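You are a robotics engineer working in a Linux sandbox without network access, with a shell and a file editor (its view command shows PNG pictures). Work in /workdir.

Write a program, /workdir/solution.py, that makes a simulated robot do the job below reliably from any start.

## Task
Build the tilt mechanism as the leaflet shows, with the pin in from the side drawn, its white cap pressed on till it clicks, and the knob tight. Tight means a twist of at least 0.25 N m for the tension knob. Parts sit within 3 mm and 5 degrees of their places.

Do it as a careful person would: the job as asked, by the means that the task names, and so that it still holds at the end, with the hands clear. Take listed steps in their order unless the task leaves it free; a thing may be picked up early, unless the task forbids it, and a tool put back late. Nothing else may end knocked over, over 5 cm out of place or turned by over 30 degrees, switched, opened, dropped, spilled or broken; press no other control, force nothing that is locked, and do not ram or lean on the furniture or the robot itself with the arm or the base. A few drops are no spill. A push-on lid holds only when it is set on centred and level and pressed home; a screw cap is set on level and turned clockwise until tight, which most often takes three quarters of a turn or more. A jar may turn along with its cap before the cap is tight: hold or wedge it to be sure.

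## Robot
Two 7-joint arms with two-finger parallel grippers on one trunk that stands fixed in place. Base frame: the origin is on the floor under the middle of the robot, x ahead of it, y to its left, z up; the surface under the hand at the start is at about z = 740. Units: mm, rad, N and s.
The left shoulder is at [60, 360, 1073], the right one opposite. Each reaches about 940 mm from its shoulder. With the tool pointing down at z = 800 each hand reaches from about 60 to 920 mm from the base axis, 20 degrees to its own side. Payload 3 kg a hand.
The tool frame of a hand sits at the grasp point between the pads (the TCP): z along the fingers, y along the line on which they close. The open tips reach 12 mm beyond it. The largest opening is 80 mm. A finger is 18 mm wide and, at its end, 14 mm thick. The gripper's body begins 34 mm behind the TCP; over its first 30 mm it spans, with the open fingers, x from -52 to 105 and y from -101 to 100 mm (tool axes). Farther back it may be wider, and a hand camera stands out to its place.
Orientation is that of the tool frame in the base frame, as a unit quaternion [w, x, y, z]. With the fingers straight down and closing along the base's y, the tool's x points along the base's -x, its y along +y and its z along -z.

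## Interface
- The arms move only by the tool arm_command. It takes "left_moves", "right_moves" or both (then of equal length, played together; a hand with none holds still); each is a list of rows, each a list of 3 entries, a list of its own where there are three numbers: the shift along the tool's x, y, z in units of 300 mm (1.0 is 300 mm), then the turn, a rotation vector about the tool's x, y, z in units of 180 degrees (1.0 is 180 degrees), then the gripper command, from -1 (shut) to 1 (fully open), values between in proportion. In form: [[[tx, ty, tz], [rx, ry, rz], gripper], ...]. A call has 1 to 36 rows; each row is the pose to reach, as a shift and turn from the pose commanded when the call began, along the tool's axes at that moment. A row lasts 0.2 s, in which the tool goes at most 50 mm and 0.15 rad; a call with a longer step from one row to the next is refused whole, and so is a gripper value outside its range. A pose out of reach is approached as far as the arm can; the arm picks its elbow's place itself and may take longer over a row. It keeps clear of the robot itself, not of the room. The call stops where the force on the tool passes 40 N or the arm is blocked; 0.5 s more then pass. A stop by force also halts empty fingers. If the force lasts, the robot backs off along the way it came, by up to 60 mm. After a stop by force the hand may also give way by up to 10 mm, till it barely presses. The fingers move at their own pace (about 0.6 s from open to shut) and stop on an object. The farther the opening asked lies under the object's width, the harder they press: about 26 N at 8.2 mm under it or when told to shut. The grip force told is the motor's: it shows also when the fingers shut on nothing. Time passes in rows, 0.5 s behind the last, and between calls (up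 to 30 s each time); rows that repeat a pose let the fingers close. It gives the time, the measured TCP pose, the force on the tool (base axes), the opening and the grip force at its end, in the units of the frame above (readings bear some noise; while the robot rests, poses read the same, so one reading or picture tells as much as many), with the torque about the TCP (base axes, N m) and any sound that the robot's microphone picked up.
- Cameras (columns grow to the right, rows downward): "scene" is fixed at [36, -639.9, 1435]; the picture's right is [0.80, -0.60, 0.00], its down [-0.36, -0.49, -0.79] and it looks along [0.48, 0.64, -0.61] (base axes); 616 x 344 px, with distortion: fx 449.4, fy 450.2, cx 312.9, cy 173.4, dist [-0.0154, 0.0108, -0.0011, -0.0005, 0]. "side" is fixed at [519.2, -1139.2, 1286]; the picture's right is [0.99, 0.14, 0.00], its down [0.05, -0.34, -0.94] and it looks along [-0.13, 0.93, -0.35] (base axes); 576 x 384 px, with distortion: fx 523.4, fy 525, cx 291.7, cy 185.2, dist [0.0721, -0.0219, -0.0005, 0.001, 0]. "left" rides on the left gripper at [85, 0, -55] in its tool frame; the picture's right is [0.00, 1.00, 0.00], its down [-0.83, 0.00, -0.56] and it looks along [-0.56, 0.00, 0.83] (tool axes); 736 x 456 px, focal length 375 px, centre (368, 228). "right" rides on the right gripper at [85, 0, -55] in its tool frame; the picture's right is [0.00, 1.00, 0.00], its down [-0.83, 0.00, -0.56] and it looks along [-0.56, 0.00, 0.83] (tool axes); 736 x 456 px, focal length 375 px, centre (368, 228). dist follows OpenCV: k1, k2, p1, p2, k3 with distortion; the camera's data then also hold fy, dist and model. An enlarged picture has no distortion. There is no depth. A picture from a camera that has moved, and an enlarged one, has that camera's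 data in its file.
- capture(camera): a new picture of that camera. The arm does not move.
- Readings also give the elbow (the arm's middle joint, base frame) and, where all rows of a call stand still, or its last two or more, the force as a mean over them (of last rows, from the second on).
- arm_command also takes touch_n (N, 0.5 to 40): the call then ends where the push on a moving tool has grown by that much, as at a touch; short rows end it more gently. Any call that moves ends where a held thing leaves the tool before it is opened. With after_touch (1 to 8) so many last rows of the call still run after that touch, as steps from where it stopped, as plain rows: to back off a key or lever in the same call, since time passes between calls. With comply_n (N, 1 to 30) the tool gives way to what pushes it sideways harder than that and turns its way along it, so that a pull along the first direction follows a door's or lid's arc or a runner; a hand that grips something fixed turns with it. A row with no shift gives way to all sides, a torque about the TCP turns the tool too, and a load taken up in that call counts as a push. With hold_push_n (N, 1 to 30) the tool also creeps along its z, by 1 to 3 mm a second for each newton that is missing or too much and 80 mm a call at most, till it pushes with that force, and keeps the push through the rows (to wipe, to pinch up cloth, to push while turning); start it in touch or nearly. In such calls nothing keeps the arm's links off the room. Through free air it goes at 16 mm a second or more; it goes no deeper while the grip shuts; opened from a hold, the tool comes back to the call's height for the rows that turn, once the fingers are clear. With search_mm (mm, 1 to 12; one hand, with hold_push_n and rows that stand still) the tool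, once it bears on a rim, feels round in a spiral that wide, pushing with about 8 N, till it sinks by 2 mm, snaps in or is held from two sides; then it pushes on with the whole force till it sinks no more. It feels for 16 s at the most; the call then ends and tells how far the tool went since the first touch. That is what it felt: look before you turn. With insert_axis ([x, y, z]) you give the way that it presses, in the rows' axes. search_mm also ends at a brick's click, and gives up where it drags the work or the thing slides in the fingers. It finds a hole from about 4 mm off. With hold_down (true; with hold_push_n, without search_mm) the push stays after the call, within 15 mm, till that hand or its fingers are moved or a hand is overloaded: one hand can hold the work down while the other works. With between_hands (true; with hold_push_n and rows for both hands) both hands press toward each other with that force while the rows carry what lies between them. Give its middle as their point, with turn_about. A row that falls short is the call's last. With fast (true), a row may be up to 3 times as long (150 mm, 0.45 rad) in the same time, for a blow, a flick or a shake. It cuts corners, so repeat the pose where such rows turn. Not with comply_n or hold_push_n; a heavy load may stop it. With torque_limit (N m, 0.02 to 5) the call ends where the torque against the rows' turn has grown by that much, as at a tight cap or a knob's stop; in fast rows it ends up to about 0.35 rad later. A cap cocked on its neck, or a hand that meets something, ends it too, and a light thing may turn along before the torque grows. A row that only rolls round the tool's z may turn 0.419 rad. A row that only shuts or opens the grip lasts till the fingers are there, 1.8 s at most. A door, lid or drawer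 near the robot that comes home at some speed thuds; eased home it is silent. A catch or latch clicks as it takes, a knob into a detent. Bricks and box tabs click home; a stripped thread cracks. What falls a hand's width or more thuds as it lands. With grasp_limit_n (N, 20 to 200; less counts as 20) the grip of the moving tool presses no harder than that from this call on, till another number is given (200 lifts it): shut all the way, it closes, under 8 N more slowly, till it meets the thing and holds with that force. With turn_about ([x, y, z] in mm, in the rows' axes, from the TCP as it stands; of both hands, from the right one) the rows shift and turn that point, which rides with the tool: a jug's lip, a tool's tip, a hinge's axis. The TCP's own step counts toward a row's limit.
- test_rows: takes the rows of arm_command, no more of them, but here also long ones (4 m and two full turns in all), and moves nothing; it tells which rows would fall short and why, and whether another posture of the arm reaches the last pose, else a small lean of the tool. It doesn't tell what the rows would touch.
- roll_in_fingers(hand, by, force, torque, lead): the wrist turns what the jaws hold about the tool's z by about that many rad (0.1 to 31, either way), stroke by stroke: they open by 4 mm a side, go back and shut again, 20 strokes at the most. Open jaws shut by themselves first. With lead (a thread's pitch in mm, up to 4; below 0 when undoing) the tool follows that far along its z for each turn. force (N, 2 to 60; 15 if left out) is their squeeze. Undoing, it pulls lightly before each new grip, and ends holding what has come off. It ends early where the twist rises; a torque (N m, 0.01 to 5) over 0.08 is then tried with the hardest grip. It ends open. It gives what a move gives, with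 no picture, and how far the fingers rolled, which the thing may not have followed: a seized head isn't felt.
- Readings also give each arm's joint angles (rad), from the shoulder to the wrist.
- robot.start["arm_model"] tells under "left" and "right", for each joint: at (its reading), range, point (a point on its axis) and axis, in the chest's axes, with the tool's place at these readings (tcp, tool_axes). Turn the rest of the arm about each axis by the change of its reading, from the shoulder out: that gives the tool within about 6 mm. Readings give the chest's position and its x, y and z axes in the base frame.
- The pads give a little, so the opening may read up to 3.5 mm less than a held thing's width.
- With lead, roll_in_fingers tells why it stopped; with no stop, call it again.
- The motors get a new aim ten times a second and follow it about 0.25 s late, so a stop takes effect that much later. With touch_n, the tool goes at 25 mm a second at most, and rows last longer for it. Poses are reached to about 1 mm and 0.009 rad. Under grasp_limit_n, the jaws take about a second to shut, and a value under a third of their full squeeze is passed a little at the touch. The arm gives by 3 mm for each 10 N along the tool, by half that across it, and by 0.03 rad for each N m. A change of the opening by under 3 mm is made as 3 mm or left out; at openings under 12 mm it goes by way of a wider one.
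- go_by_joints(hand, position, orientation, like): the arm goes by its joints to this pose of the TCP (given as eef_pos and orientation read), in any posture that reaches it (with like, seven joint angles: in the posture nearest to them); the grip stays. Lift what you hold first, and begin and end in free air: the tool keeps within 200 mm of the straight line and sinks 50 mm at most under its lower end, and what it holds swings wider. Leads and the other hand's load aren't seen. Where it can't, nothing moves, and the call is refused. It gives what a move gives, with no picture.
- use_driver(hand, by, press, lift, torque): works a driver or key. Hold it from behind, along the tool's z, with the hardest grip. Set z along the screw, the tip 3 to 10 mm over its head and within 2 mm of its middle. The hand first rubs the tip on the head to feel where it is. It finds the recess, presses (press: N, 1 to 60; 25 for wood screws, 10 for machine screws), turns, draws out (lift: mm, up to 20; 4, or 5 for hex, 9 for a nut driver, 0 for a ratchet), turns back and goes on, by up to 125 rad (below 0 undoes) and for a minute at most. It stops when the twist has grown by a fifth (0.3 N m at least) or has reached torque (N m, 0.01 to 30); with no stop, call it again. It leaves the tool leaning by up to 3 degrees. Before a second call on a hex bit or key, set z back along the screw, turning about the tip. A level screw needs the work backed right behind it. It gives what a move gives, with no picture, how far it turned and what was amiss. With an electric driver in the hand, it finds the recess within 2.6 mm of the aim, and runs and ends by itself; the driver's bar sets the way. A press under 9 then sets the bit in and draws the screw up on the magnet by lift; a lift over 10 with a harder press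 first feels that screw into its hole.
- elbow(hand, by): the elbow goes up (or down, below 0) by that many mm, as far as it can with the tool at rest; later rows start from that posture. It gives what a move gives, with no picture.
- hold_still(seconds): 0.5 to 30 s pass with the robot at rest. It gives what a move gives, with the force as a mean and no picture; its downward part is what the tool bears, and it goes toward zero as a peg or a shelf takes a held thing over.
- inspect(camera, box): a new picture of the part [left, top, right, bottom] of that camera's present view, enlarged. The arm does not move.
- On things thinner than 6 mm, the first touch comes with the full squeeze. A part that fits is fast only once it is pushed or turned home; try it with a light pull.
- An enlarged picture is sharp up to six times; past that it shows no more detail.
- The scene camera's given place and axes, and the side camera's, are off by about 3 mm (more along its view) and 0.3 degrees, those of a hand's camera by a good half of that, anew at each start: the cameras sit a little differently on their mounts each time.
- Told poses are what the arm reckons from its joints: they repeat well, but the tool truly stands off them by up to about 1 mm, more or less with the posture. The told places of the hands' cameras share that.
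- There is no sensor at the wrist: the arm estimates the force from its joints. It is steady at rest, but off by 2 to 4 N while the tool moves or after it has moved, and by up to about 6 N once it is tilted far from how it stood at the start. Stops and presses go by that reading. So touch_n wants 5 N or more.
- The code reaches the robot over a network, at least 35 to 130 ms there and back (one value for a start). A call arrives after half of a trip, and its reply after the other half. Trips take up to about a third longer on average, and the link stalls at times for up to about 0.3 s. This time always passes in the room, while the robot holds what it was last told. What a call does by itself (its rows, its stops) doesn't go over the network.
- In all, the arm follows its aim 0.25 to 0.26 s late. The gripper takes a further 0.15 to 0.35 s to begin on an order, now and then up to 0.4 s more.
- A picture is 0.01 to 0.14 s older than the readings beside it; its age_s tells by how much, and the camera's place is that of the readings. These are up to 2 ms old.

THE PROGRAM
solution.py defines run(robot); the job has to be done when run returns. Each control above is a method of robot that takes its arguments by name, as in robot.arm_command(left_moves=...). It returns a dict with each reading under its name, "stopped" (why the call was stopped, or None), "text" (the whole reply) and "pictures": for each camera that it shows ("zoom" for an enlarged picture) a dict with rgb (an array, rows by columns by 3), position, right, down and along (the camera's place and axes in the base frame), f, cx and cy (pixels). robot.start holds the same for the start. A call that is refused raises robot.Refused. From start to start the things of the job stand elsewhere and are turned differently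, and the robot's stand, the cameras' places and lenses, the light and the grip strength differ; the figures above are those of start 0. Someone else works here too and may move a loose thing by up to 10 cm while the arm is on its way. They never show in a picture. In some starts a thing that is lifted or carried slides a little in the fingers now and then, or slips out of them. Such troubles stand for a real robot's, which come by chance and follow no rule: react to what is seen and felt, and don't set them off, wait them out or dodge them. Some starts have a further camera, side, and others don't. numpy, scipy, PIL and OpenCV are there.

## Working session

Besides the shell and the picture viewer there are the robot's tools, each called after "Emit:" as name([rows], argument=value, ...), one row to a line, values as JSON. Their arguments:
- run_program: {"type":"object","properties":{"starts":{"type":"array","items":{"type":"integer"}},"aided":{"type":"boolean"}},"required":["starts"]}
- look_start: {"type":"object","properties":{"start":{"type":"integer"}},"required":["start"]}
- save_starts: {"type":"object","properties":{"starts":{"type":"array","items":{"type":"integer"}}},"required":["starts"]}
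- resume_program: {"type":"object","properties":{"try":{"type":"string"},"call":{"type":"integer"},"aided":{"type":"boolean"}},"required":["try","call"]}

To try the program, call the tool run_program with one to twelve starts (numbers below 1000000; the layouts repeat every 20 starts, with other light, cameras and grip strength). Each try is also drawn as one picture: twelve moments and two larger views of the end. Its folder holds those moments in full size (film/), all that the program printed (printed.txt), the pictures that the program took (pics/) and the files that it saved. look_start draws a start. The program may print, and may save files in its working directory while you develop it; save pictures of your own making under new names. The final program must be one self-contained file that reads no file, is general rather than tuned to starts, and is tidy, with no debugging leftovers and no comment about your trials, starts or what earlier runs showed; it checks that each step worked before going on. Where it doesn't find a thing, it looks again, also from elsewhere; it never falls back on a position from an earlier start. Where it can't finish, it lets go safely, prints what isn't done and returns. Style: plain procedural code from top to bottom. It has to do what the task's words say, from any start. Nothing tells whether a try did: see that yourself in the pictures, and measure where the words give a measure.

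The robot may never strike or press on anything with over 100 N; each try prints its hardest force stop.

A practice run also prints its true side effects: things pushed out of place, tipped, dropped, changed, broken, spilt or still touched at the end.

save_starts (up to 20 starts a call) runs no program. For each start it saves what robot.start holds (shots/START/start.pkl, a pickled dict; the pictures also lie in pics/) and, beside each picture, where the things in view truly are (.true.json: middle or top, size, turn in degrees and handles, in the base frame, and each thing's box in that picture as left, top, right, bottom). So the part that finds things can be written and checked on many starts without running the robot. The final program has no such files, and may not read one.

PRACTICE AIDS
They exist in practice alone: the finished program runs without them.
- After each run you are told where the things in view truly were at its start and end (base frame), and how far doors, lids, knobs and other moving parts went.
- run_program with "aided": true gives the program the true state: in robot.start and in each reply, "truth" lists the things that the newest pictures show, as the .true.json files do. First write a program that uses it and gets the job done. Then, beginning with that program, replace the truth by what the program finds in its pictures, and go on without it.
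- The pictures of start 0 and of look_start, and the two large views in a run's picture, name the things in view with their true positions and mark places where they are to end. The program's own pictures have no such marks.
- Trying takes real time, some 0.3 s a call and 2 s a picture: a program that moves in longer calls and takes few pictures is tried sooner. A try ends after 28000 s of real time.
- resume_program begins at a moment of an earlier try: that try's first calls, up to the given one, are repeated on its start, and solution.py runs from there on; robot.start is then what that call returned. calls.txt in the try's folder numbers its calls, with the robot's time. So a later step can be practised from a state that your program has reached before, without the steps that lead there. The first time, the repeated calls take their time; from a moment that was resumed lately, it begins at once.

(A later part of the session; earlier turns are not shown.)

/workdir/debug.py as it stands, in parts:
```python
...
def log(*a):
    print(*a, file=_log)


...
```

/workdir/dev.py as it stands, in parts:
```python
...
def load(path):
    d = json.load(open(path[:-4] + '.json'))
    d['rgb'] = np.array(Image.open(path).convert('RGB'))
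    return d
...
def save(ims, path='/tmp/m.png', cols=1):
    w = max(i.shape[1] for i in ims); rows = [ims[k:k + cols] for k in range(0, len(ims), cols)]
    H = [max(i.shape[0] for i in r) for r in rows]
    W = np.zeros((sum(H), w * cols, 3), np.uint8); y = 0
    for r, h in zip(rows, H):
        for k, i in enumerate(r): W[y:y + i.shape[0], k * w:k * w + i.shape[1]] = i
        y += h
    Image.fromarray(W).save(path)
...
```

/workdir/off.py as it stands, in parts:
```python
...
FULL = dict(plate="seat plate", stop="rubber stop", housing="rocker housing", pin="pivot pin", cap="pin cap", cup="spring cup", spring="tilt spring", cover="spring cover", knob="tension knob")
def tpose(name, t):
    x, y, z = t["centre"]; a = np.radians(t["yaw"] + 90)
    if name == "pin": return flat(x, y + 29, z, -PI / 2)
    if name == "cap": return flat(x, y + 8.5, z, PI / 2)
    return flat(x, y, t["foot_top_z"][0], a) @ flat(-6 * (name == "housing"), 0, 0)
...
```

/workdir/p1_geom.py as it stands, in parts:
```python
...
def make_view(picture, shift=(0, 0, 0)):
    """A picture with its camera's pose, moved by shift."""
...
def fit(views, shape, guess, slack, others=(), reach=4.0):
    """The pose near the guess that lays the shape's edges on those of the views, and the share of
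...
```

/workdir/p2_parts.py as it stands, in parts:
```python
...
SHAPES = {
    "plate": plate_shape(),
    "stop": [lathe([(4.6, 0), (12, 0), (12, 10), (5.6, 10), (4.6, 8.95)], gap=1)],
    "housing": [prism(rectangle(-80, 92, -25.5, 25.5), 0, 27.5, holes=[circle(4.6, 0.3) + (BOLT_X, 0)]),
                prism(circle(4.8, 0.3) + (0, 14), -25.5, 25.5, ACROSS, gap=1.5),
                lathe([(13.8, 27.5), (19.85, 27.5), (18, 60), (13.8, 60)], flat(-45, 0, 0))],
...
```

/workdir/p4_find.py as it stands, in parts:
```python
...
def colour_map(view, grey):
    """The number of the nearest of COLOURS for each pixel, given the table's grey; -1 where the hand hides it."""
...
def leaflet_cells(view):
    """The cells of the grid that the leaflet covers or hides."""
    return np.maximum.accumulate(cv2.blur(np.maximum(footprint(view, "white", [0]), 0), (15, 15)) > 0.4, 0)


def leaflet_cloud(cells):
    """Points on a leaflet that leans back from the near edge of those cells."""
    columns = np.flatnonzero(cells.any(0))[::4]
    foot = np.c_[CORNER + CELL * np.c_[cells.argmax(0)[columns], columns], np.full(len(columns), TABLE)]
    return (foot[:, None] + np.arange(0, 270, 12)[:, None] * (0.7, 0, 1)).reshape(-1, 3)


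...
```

```bash
cd /workdir && ls runs/026_start123/pics | head -30; cat runs/026_start123/pics/$(ls runs/026_start123/pics | grep json | sed -n 3p); cat montage.py
```

```text
000_left.json
000_left.png
000_right.json
000_right.png
000_scene.json
000_scene.png
000_side.json
000_side.png
001_left.json
001_left.png
002_right.json
002_right.png
004_left.json
004_left.png
005_zoom.json
005_zoom.png
006_zoom.json
006_zoom.png
007_zoom.json
007_zoom.png
008_zoom.json
008_zoom.png
009_zoom.json
009_zoom.png
010_zoom.json
010_zoom.png
011_zoom.json
011_zoom.png
012_zoom.json
012_zoom.png
{"position": [893.3, -711.5, 1793.2], "right": [0.9456, 0.3254, 0.0], "down": [0.2422, -0.7039, -0.6677], "along": [-0.2173, 0.6314, -0.7444], "f": 458.8, "cx": 312.9, "cy": 173.4, "fy": 459.6, "dist": [-0.0154, 0.0108, -0.0011, -0.0005, 0], "model": "radial", "age_s": 0.022}import sys
from PIL import Image
# usage: montage.py out cols scale rot files...
out, cols, scale, rot = sys.argv[1], int(sys.argv[2]), float(sys.argv[3]), int(sys.argv[4])
ims=[Image.open(f).convert('RGB').rotate(rot,expand=True) for f in sys.argv[5:]]
ims=[i.resize((int(i.width*scale),int(i.height*scale)),Image.LANCZOS) for i in ims]
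w=max(i.width for i in ims);h=max(i.height for i in ims)
W=Image.new('RGB',(w*cols,h*((len(ims)+cols-1)//cols)))
for k,i in enumerate(ims): W.paste(i,((k%cols)*w,(k//cols)*h))
W.save(out)
```

```bash
cd /workdir && ls runs/026_start123/pics | grep -v zoom | grep png | sed -n 5,14p | tr '\n' ' '; cat > /tmp/a.py <<'E'
import sys, glob, os; sys.path.insert(0,'/workdir'); os.chdir('/workdir')
from off import *
from dev import load, save
fs = [f for f in sorted(glob.glob('runs/026_start123/pics/*.png')) if 'zoom' not in f and int(os.path.basename(f)[:3])>2][:6]
ims=[]; grey={}
pal = np.array([(128,128,128),(0,0,0),(255,0,0),(0,0,255),(255,220,0),(160,100,40),(0,160,0),(255,255,255),(255,0,255)],np.uint8)
for f in fs:
    v = make_view(load(f)); h = 'left' if 'left' in f else 'right'
    grey.setdefault(h, np.median(v['soft'].reshape(-1,3),0)); v['labels']=colour_map(v, grey[h])
    c = leaflet_cloud(leaflet_cells(v)); print(f, grey[h], len(c), c.min(0) if len(c) else '', c.max(0) if len(c) else '')
    ims += [cv2.resize(v['rgb'].astype(np.uint8),None,fx=.5,fy=.5), cv2.resize(pal[v['labels'].astype(int)],None,fx=.5,fy=.5)]
save(ims, '/tmp/m.png', 4)
E
python /tmp/a.py
```

```text
001_left.png 002_right.png 004_left.png 016_right.png 020_left.png 021_right.png 024_left.png 026_right.png 032_right.png 058_right.png runs/026_start123/pics/004_left.png [126.46 123.64 123.46] 690 [ 822. -266.  740.] [1093.8  205.  1004. ]
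runs/026_start123/pics/016_right.png [147.7  149.04 149.76] 736 [ 825. -227.  740.] [1096.8  268.  1004. ]
runs/026_start123/pics/020_left.png [126.46 123.64 123.46] 713 [ 432. -260.  740.] [ 925.8  202.  1004. ]
runs/026_start123/pics/021_right.png [147.7  149.04 149.76] 0  
runs/026_start123/pics/024_left.png [126.46 123.64 123.46] 989 [ 621. -311.  740.] [1279.8  193.  1004. ]
runs/026_start123/pics/026_right.png [147.7  149.04 149.76] 1035 [ 837. -218.  740.] [1318.8  310.  1004. ]
```

View /tmp/m.png

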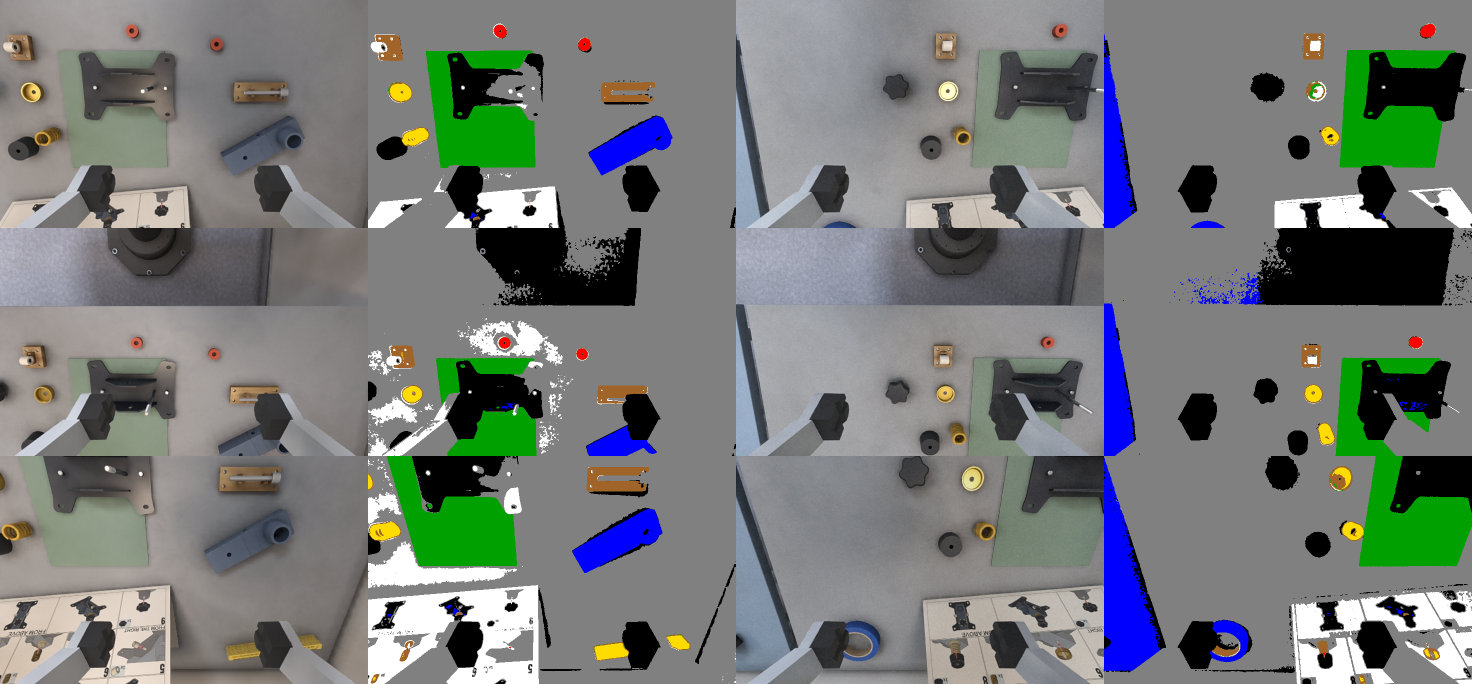

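```bash
cd /workdir; cat > /tmp/a.py <<'E'
import sys, glob, os; sys.path.insert(0,'/workdir'); os.chdir('/workdir')
from off import *
from dev import load, save
ims=[]
for s in (121,123,128):
    d = pickle.load(open(f'/workdir/runs/026_start{s}/drops.pkl','rb'))
    for r in d['rec'][:2]:
        im = r['view']['rgb']
        g = np.log(cv2.GaussianBlur(im.astype(np.float32),(0,0),0.8)+4) - np.log(cv2.medianBlur(im, 41)+4.0)
        ims += [im[:330,:], np.clip(128+g[:330]*400,0,255).astype(np.uint8)]
save(ims, '/tmp/m.png', 2)
E
python /tmp/a.py
```

```text
(no output)
```

View /tmp/m.png

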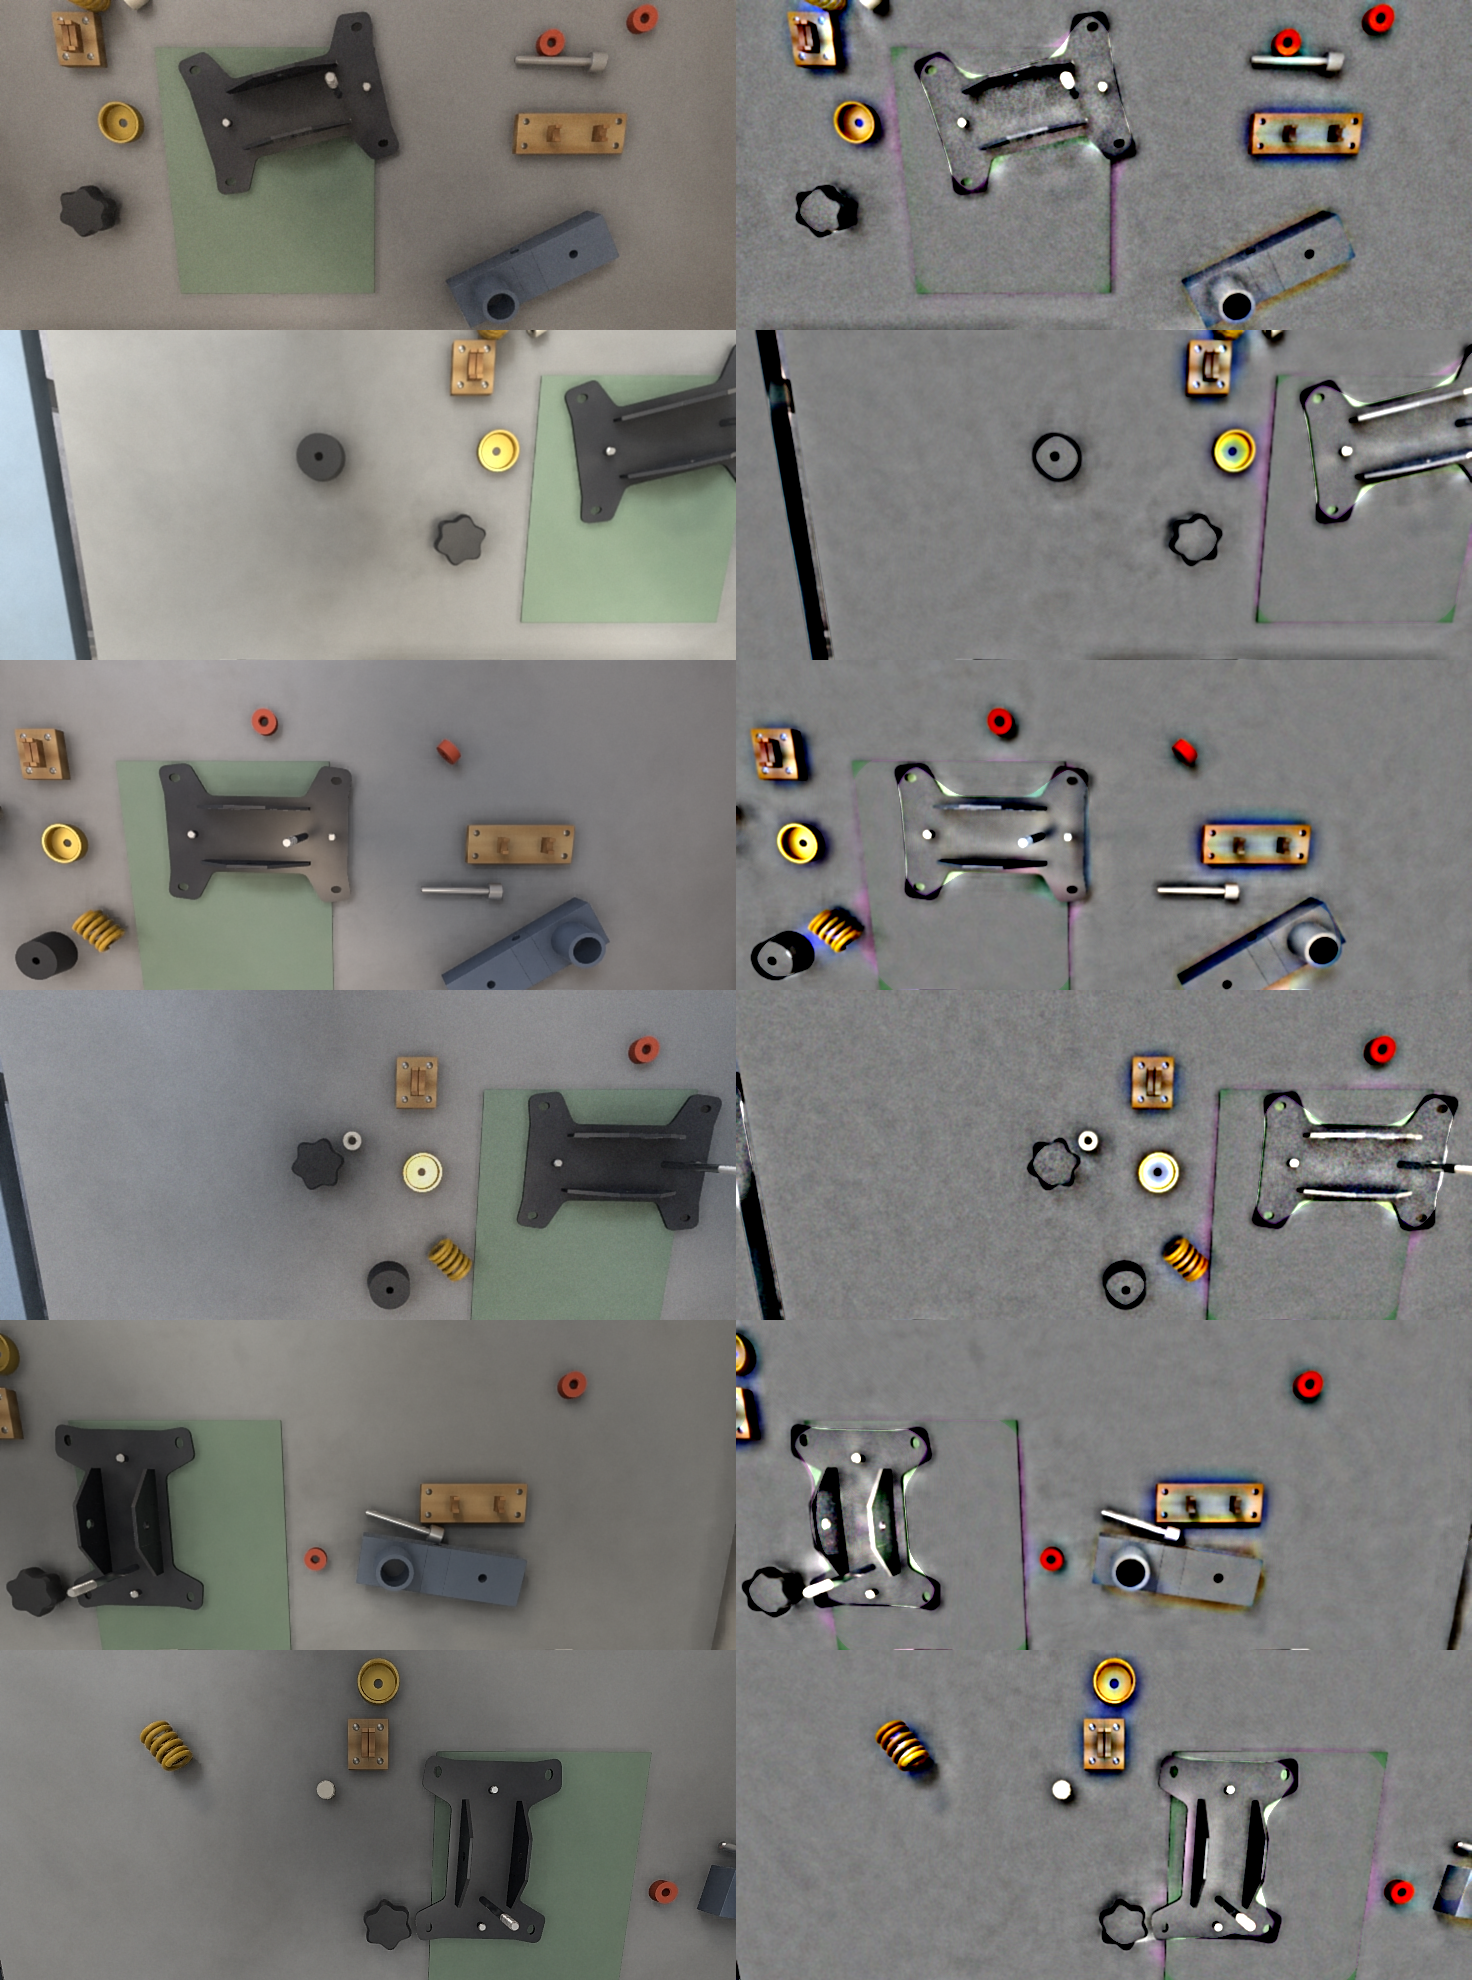

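```bash
cd /workdir
cat > /tmp/a.py <<'E'
import sys, glob, os, time; sys.path.insert(0,'/workdir'); os.chdir('/workdir')
from off import *
from dev import load, save
ims=[]
d = pickle.load(open(f'/workdir/runs/026_start128/drops.pkl','rb'))
for r in d['rec'][:2]:
    for t, z in r['zooms']:
        if t['name'] in ('rubber stop','pin cap','tilt spring', 'pivot pin'):
            im = z['rgb'][78:378, 218:518]; ims.append((255*(im/255)**0.7).astype(np.uint8))
        n = {v:k for k,v in FULL.items()}[t['name']]
        z['rgb']=z['rgb'].astype(np.float32); z['soft']=cv2.GaussianBlur(z['rgb'],(0,0),.8)
        t0=time.process_time(); T,s=fit([z],SHAPES[n],tpose(n,t),[3,3,3,.1,.1,.1],(),8); print(n, t['tilt'], round(s,2), round(time.process_time()-t0,2))
save(ims, '/tmp/m.png', 5)
E
python /tmp/a.py; grep -h "see" runs/025_start10[01]/log.txt | awk '$5<0.72 && $5>0.4' | sed -e 's/  */ /g' | cut -c1-130 | head -40
```

```text
stop 0 0.94 0.03
stop 180 0.84 0.03
pin 94 0.29 0.04
cup 0 0.9 0.05
spring 90 0.38 0.05
cover 0 0.96 0.03
cap 0 0.39 0.02
knob 0 0.71 0.05
 see 006 r cover 0.68 at [ 560.21 -183.2 740.54] yaw -0.0 moved [-0.79 1.8 0.54 0.02 -0.05 0. ] 
 see 008 r knob 0.70 [0.7, 0.48, 0.24] at [ 453.63 -302.73 739.09] yaw 1.6 moved [-2.37 -3.73 -0.91 -0.08 -0.01 1.62] 
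 see 021 l housing 0.47 [0.47, 0.41] at [381.64 197.08 739.31] yaw 16.7 moved [-2.56 0.46 -0.69 0.33 -0.04 0.68] 
 see 059 l housing 0.67 [0.67, 0.52] at [309.52 39.45 739.76] yaw 91.1 moved [-1.25 -0.72 -0.24 -0.09 0.03 -0.11] 
 see 081 r cap 0.52 [0.43, 0.29, 0.52, 0.27] at [434.46 311.85 769.45] yaw 172.1 moved [-18.04 -4.15 0.45 0.01 -0. 172.09] 
 see 082 r cap 0.45 [0.45, 0.18, 0.39, 0.19] at [454.89 382.27 767.8 ] yaw -8.5 moved [ 2.39 3.27 -1.2 -0. 0.02 -8.47] 
 see 085 r cap 0.51 [0.38, 0.3, 0.51, 0.25] at [434.86 315.37 768.85] yaw 172.6 moved [-17.64 -6.63 -0.15 -0.03 0. 172.61] 
 see 089 r cap 0.59 [0.39, 0.26, 0.59, 0.24] at [434.6 312.74 768.27] yaw 172.4 moved [-17.9 -6.26 -0.73 0.08 0. 172.37] 
 see 122 r knob 0.71 at [578.79 71.79 852.99] yaw 1.1 moved [ 0.5 0.35 0.36 -0.17 -0.31 0.86] [ 52.12 -0.95 111.14 -0.02 -0.35 1.0
 see 126 r knob 0.67 [0.67, 0.33, 0.31] at [577.46 72.73 832.9 ] yaw -77.7 moved [ 1.05 0.44 -0.66 0.02 -0.07 0.1 ] [ 50.03 -0.07 
 see 005 l knob 0.67 [0.22, 0.21, 0.67] at [ 631.99 -118.54 739.86] yaw 40.2 moved [ 1.99 -2.54 -0.14 -0.18 -0.12 40.21] 
 see 038 l plate 0.71 at [590.49 87.31 743.31] yaw 0.1 moved [-0.63 0.04 -0.05 0.16 -0.18 0.11] 
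 see 045 l housing 0.44 at [593.29 88.26 849.33] yaw 1.5 moved [-1.17 1.06 -2.31 -1.51 1.41 0.86] [ -2.05 3.4 106.1 -1.48 1.7 0.97
 see 050 l pin 0.45 [0.23, 0.45] at [ 396.9 -104. 767.56] yaw -102.0 moved [ 65.66 1.87 -2.44 -0.04 0. -177.02] 
 see 066 r cap 0.43 [0.3, 0.24, 0.43, 0.23] at [536.43 379.21 768.34] yaw 172.1 moved [-18.07 0.21 -0.66 0.19 -0. 172.11] 
 see 104 r knob 0.70 [0.7, 0.19, 0.18] at [ 630.9 -116.55 740.21] yaw 40.0 moved [ 0.45 2.23 0.35 0.09 -0.38 -0.23] 
 see 105 r knob 0.67 at [ 630.8 -116.64 740.59] yaw 40.0 moved [-0.13 -0. 0.38 0.15 -0.31 0.01] 
 see 111 r knob 0.70 [0.7, 0.24, 0.7] at [645.28 87.27 833.22] yaw -78.0 moved [-1.73 -0.86 0.02 0.43 -0.13 -0.07] [ 49.4 -0.17 90
 see 115 r knob 0.71 [0.68, 0.14, 0.71] at [645.87 88.56 830.68] yaw 36.0 moved [ 0.15 -0.01 0.09 0.14 0.17 45.96] [49.83 -0.57 87
```

View /tmp/m.png

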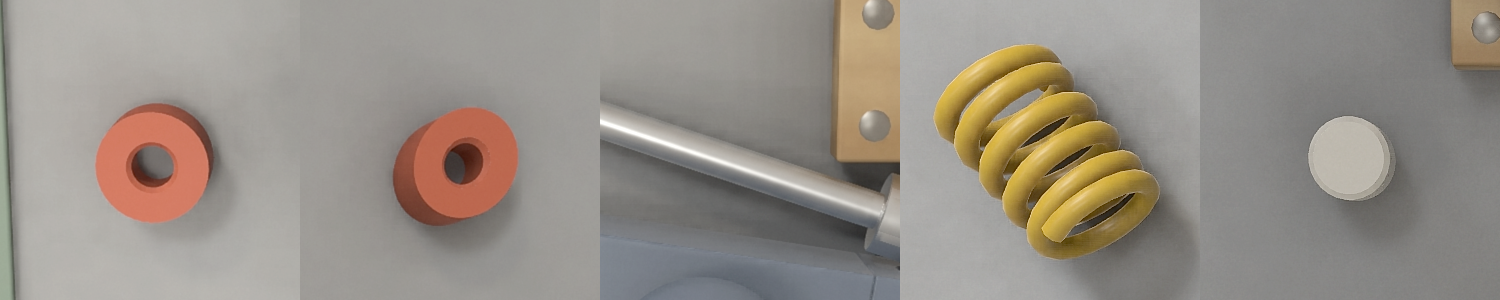

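```bash
cd /workdir && mkdir -p bak && cp p1_geom.py p2_parts.py p3_arm.py p4_find.py p5_job.py debug.py bak/ && grep -h "see" runs/025_start10[014]/log.txt | grep -E "housing|plate" | sed -e 's/  */ /g' | awk '$5<0.8' | cut -c1-140 | head -30
```

```text
 see 010 l housing 0.77 [0.5, 0.77] at [410.48 205.79 739.83] yaw -163.3 moved [ 11.49 -0.76 -0.17 0.03 -0.19 -179.27] 
 see 021 l housing 0.47 [0.47, 0.41] at [381.64 197.08 739.31] yaw 16.7 moved [-2.56 0.46 -0.69 0.33 -0.04 0.68] 
 see 029 l plate 0.78 at [489.21 39.41 759.53] yaw -0.3 moved [-0.47 0.7 0.22 0.15 0.02 0.04] 
 see 033 l plate 0.18 at [488.78 38.45 743.49] yaw -0.9 moved [-0.18 -1.81 0.79 0.07 0.01 -1.03] 
 see 034 l plate 0.19 at [486.09 38.08 741.79] yaw -0.5 moved [-2.87 -2.18 -0.92 0.29 0.01 -0.65] 
 see 037 l plate 0.74 at [526.61 71.93 742.51] yaw -0.3 moved [ 0.68 0.43 -0.68 -0.04 -0.23 -0.05] 
 see 041 l plate 0.77 at [526.14 72.12 743.42] yaw -0.2 moved [-0.12 0.23 0.54 -0.13 0.01 0.03] 
 see 043 l plate 0.72 at [526.12 72.59 742.94] yaw -0.2 moved [-0.03 0.47 -0.48 -0.11 0.07 0. ] 
 see 045 l plate 0.75 at [525.81 72.3 742.61] yaw -0.2 moved [-0.31 -0.29 -0.33 -0.17 -0.13 -0.01] 
 see 056 l housing 0.77 at [410.35 206.1 739.9 ] yaw -163.3 moved [-0.07 0.09 0.44 0.01 -0.09 -0.02] 
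 see 059 l housing 0.67 [0.67, 0.52] at [309.52 39.45 739.76] yaw 91.1 moved [-1.25 -0.72 -0.24 -0.09 0.03 -0.11] 
 see 078 l plate 0.77 at [525.82 72.12 743.11] yaw -0.3 moved [ 0.39 0.16 0.05 0.07 -0.06 0.04] 
 see 109 r plate 0.79 at [526.48 72.6 742.43] yaw 0.1 moved [-0.44 0.91 0.61 0.23 0.1 0.14] 
 see 115 r plate 0.77 at [527.45 71.47 741.69] yaw -0.1 moved [ 0.42 -0.1 -0.17 0.15 -0.14 -0.09] 
 see 121 r plate 0.77 at [526.67 72.77 741.85] yaw -0.0 moved [-0.51 1.28 -0.34 0.26 -0.26 0.02] 
 see 123 r plate 0.78 at [527.36 71.71 742.06] yaw 0.1 moved [ 0.69 -1.06 0.21 0.02 -0.19 0.12] 
 see 002 l housing 0.76 [0.76, 0.54] at [691.66 362.45 739.95] yaw 117.8 moved [ 3.88 -0.81 -0.05 -0.29 0.18 1.77] 
 see 014 r housing 0.32 [0.32, 0.26] at [ 429.48 -537.8 740.34] yaw -0.4 moved [ 0.48 1.2 0.34 -0.01 0.03 -0.37] 
 see 020 r plate 0.79 at [591.04 88.36 757.01] yaw -0.0 moved [-0.9 0.7 0.36 0.19 -0.26 -0.02] 
 see 024 l plate 0.77 at [591.27 87.12 742.17] yaw 0.2 moved [-0.65 -1.48 -1.36 -0.12 -0.33 0.16] 
 see 028 l plate 0.77 at [591.37 87.24 742.81] yaw 0.2 moved [-0.24 -0.16 0.01 -0.11 -0.37 0.01] 
 see 034 l plate 0.77 at [591.63 86.87 743.26] yaw 0.1 moved [-0.63 0.37 0.27 0.04 -0.02 -0.05] 
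 see 038 l plate 0.71 at [590.49 87.31 743.31] yaw 0.1 moved [-0.63 0.04 -0.05 0.16 -0.18 0.11] 
 see 042 l housing 0.74 [0.74, 0.52] at [690.88 362.78 739.95] yaw 117.8 moved [ 0.66 0.53 0. -0.44 0.13 0.01] 
 see 043 l housing 0.75 at [690.54 363. 739.86] yaw 117.8 moved [ 0.35 0.2 -0.09 -0.43 0.07 0.04] 
 see 045 l housing 0.44 at [593.29 88.26 849.33] yaw 1.5 moved [-1.17 1.06 -2.31 -1.51 1.41 0.86] [ -2.05 3.4 106.1 -1.48 1.7 0.97]
 see 063 l plate 0.79 at [595.32 85.55 742.69] yaw 0.4 moved [ 0.11 -0.08 -0.58 0.01 0.16 -0.06] 
 see 083 r plate 0.73 at [595.14 87.55 743.56] yaw 0.4 moved [ 0.28 0.71 0.02 0.19 0.06 -0.1 ] 
 see 085 r plate 0.78 at [594.65 87.41 743.46] yaw 0.4 moved [-0.5 -0.14 -0.1 0.25 0.06 0.01] 
 see 089 r plate 0.77 at [594.73 87.71 743.55] yaw 0.4 moved [ 0.08 0.3 0.09 0.23 0.06 -0.03] 
```

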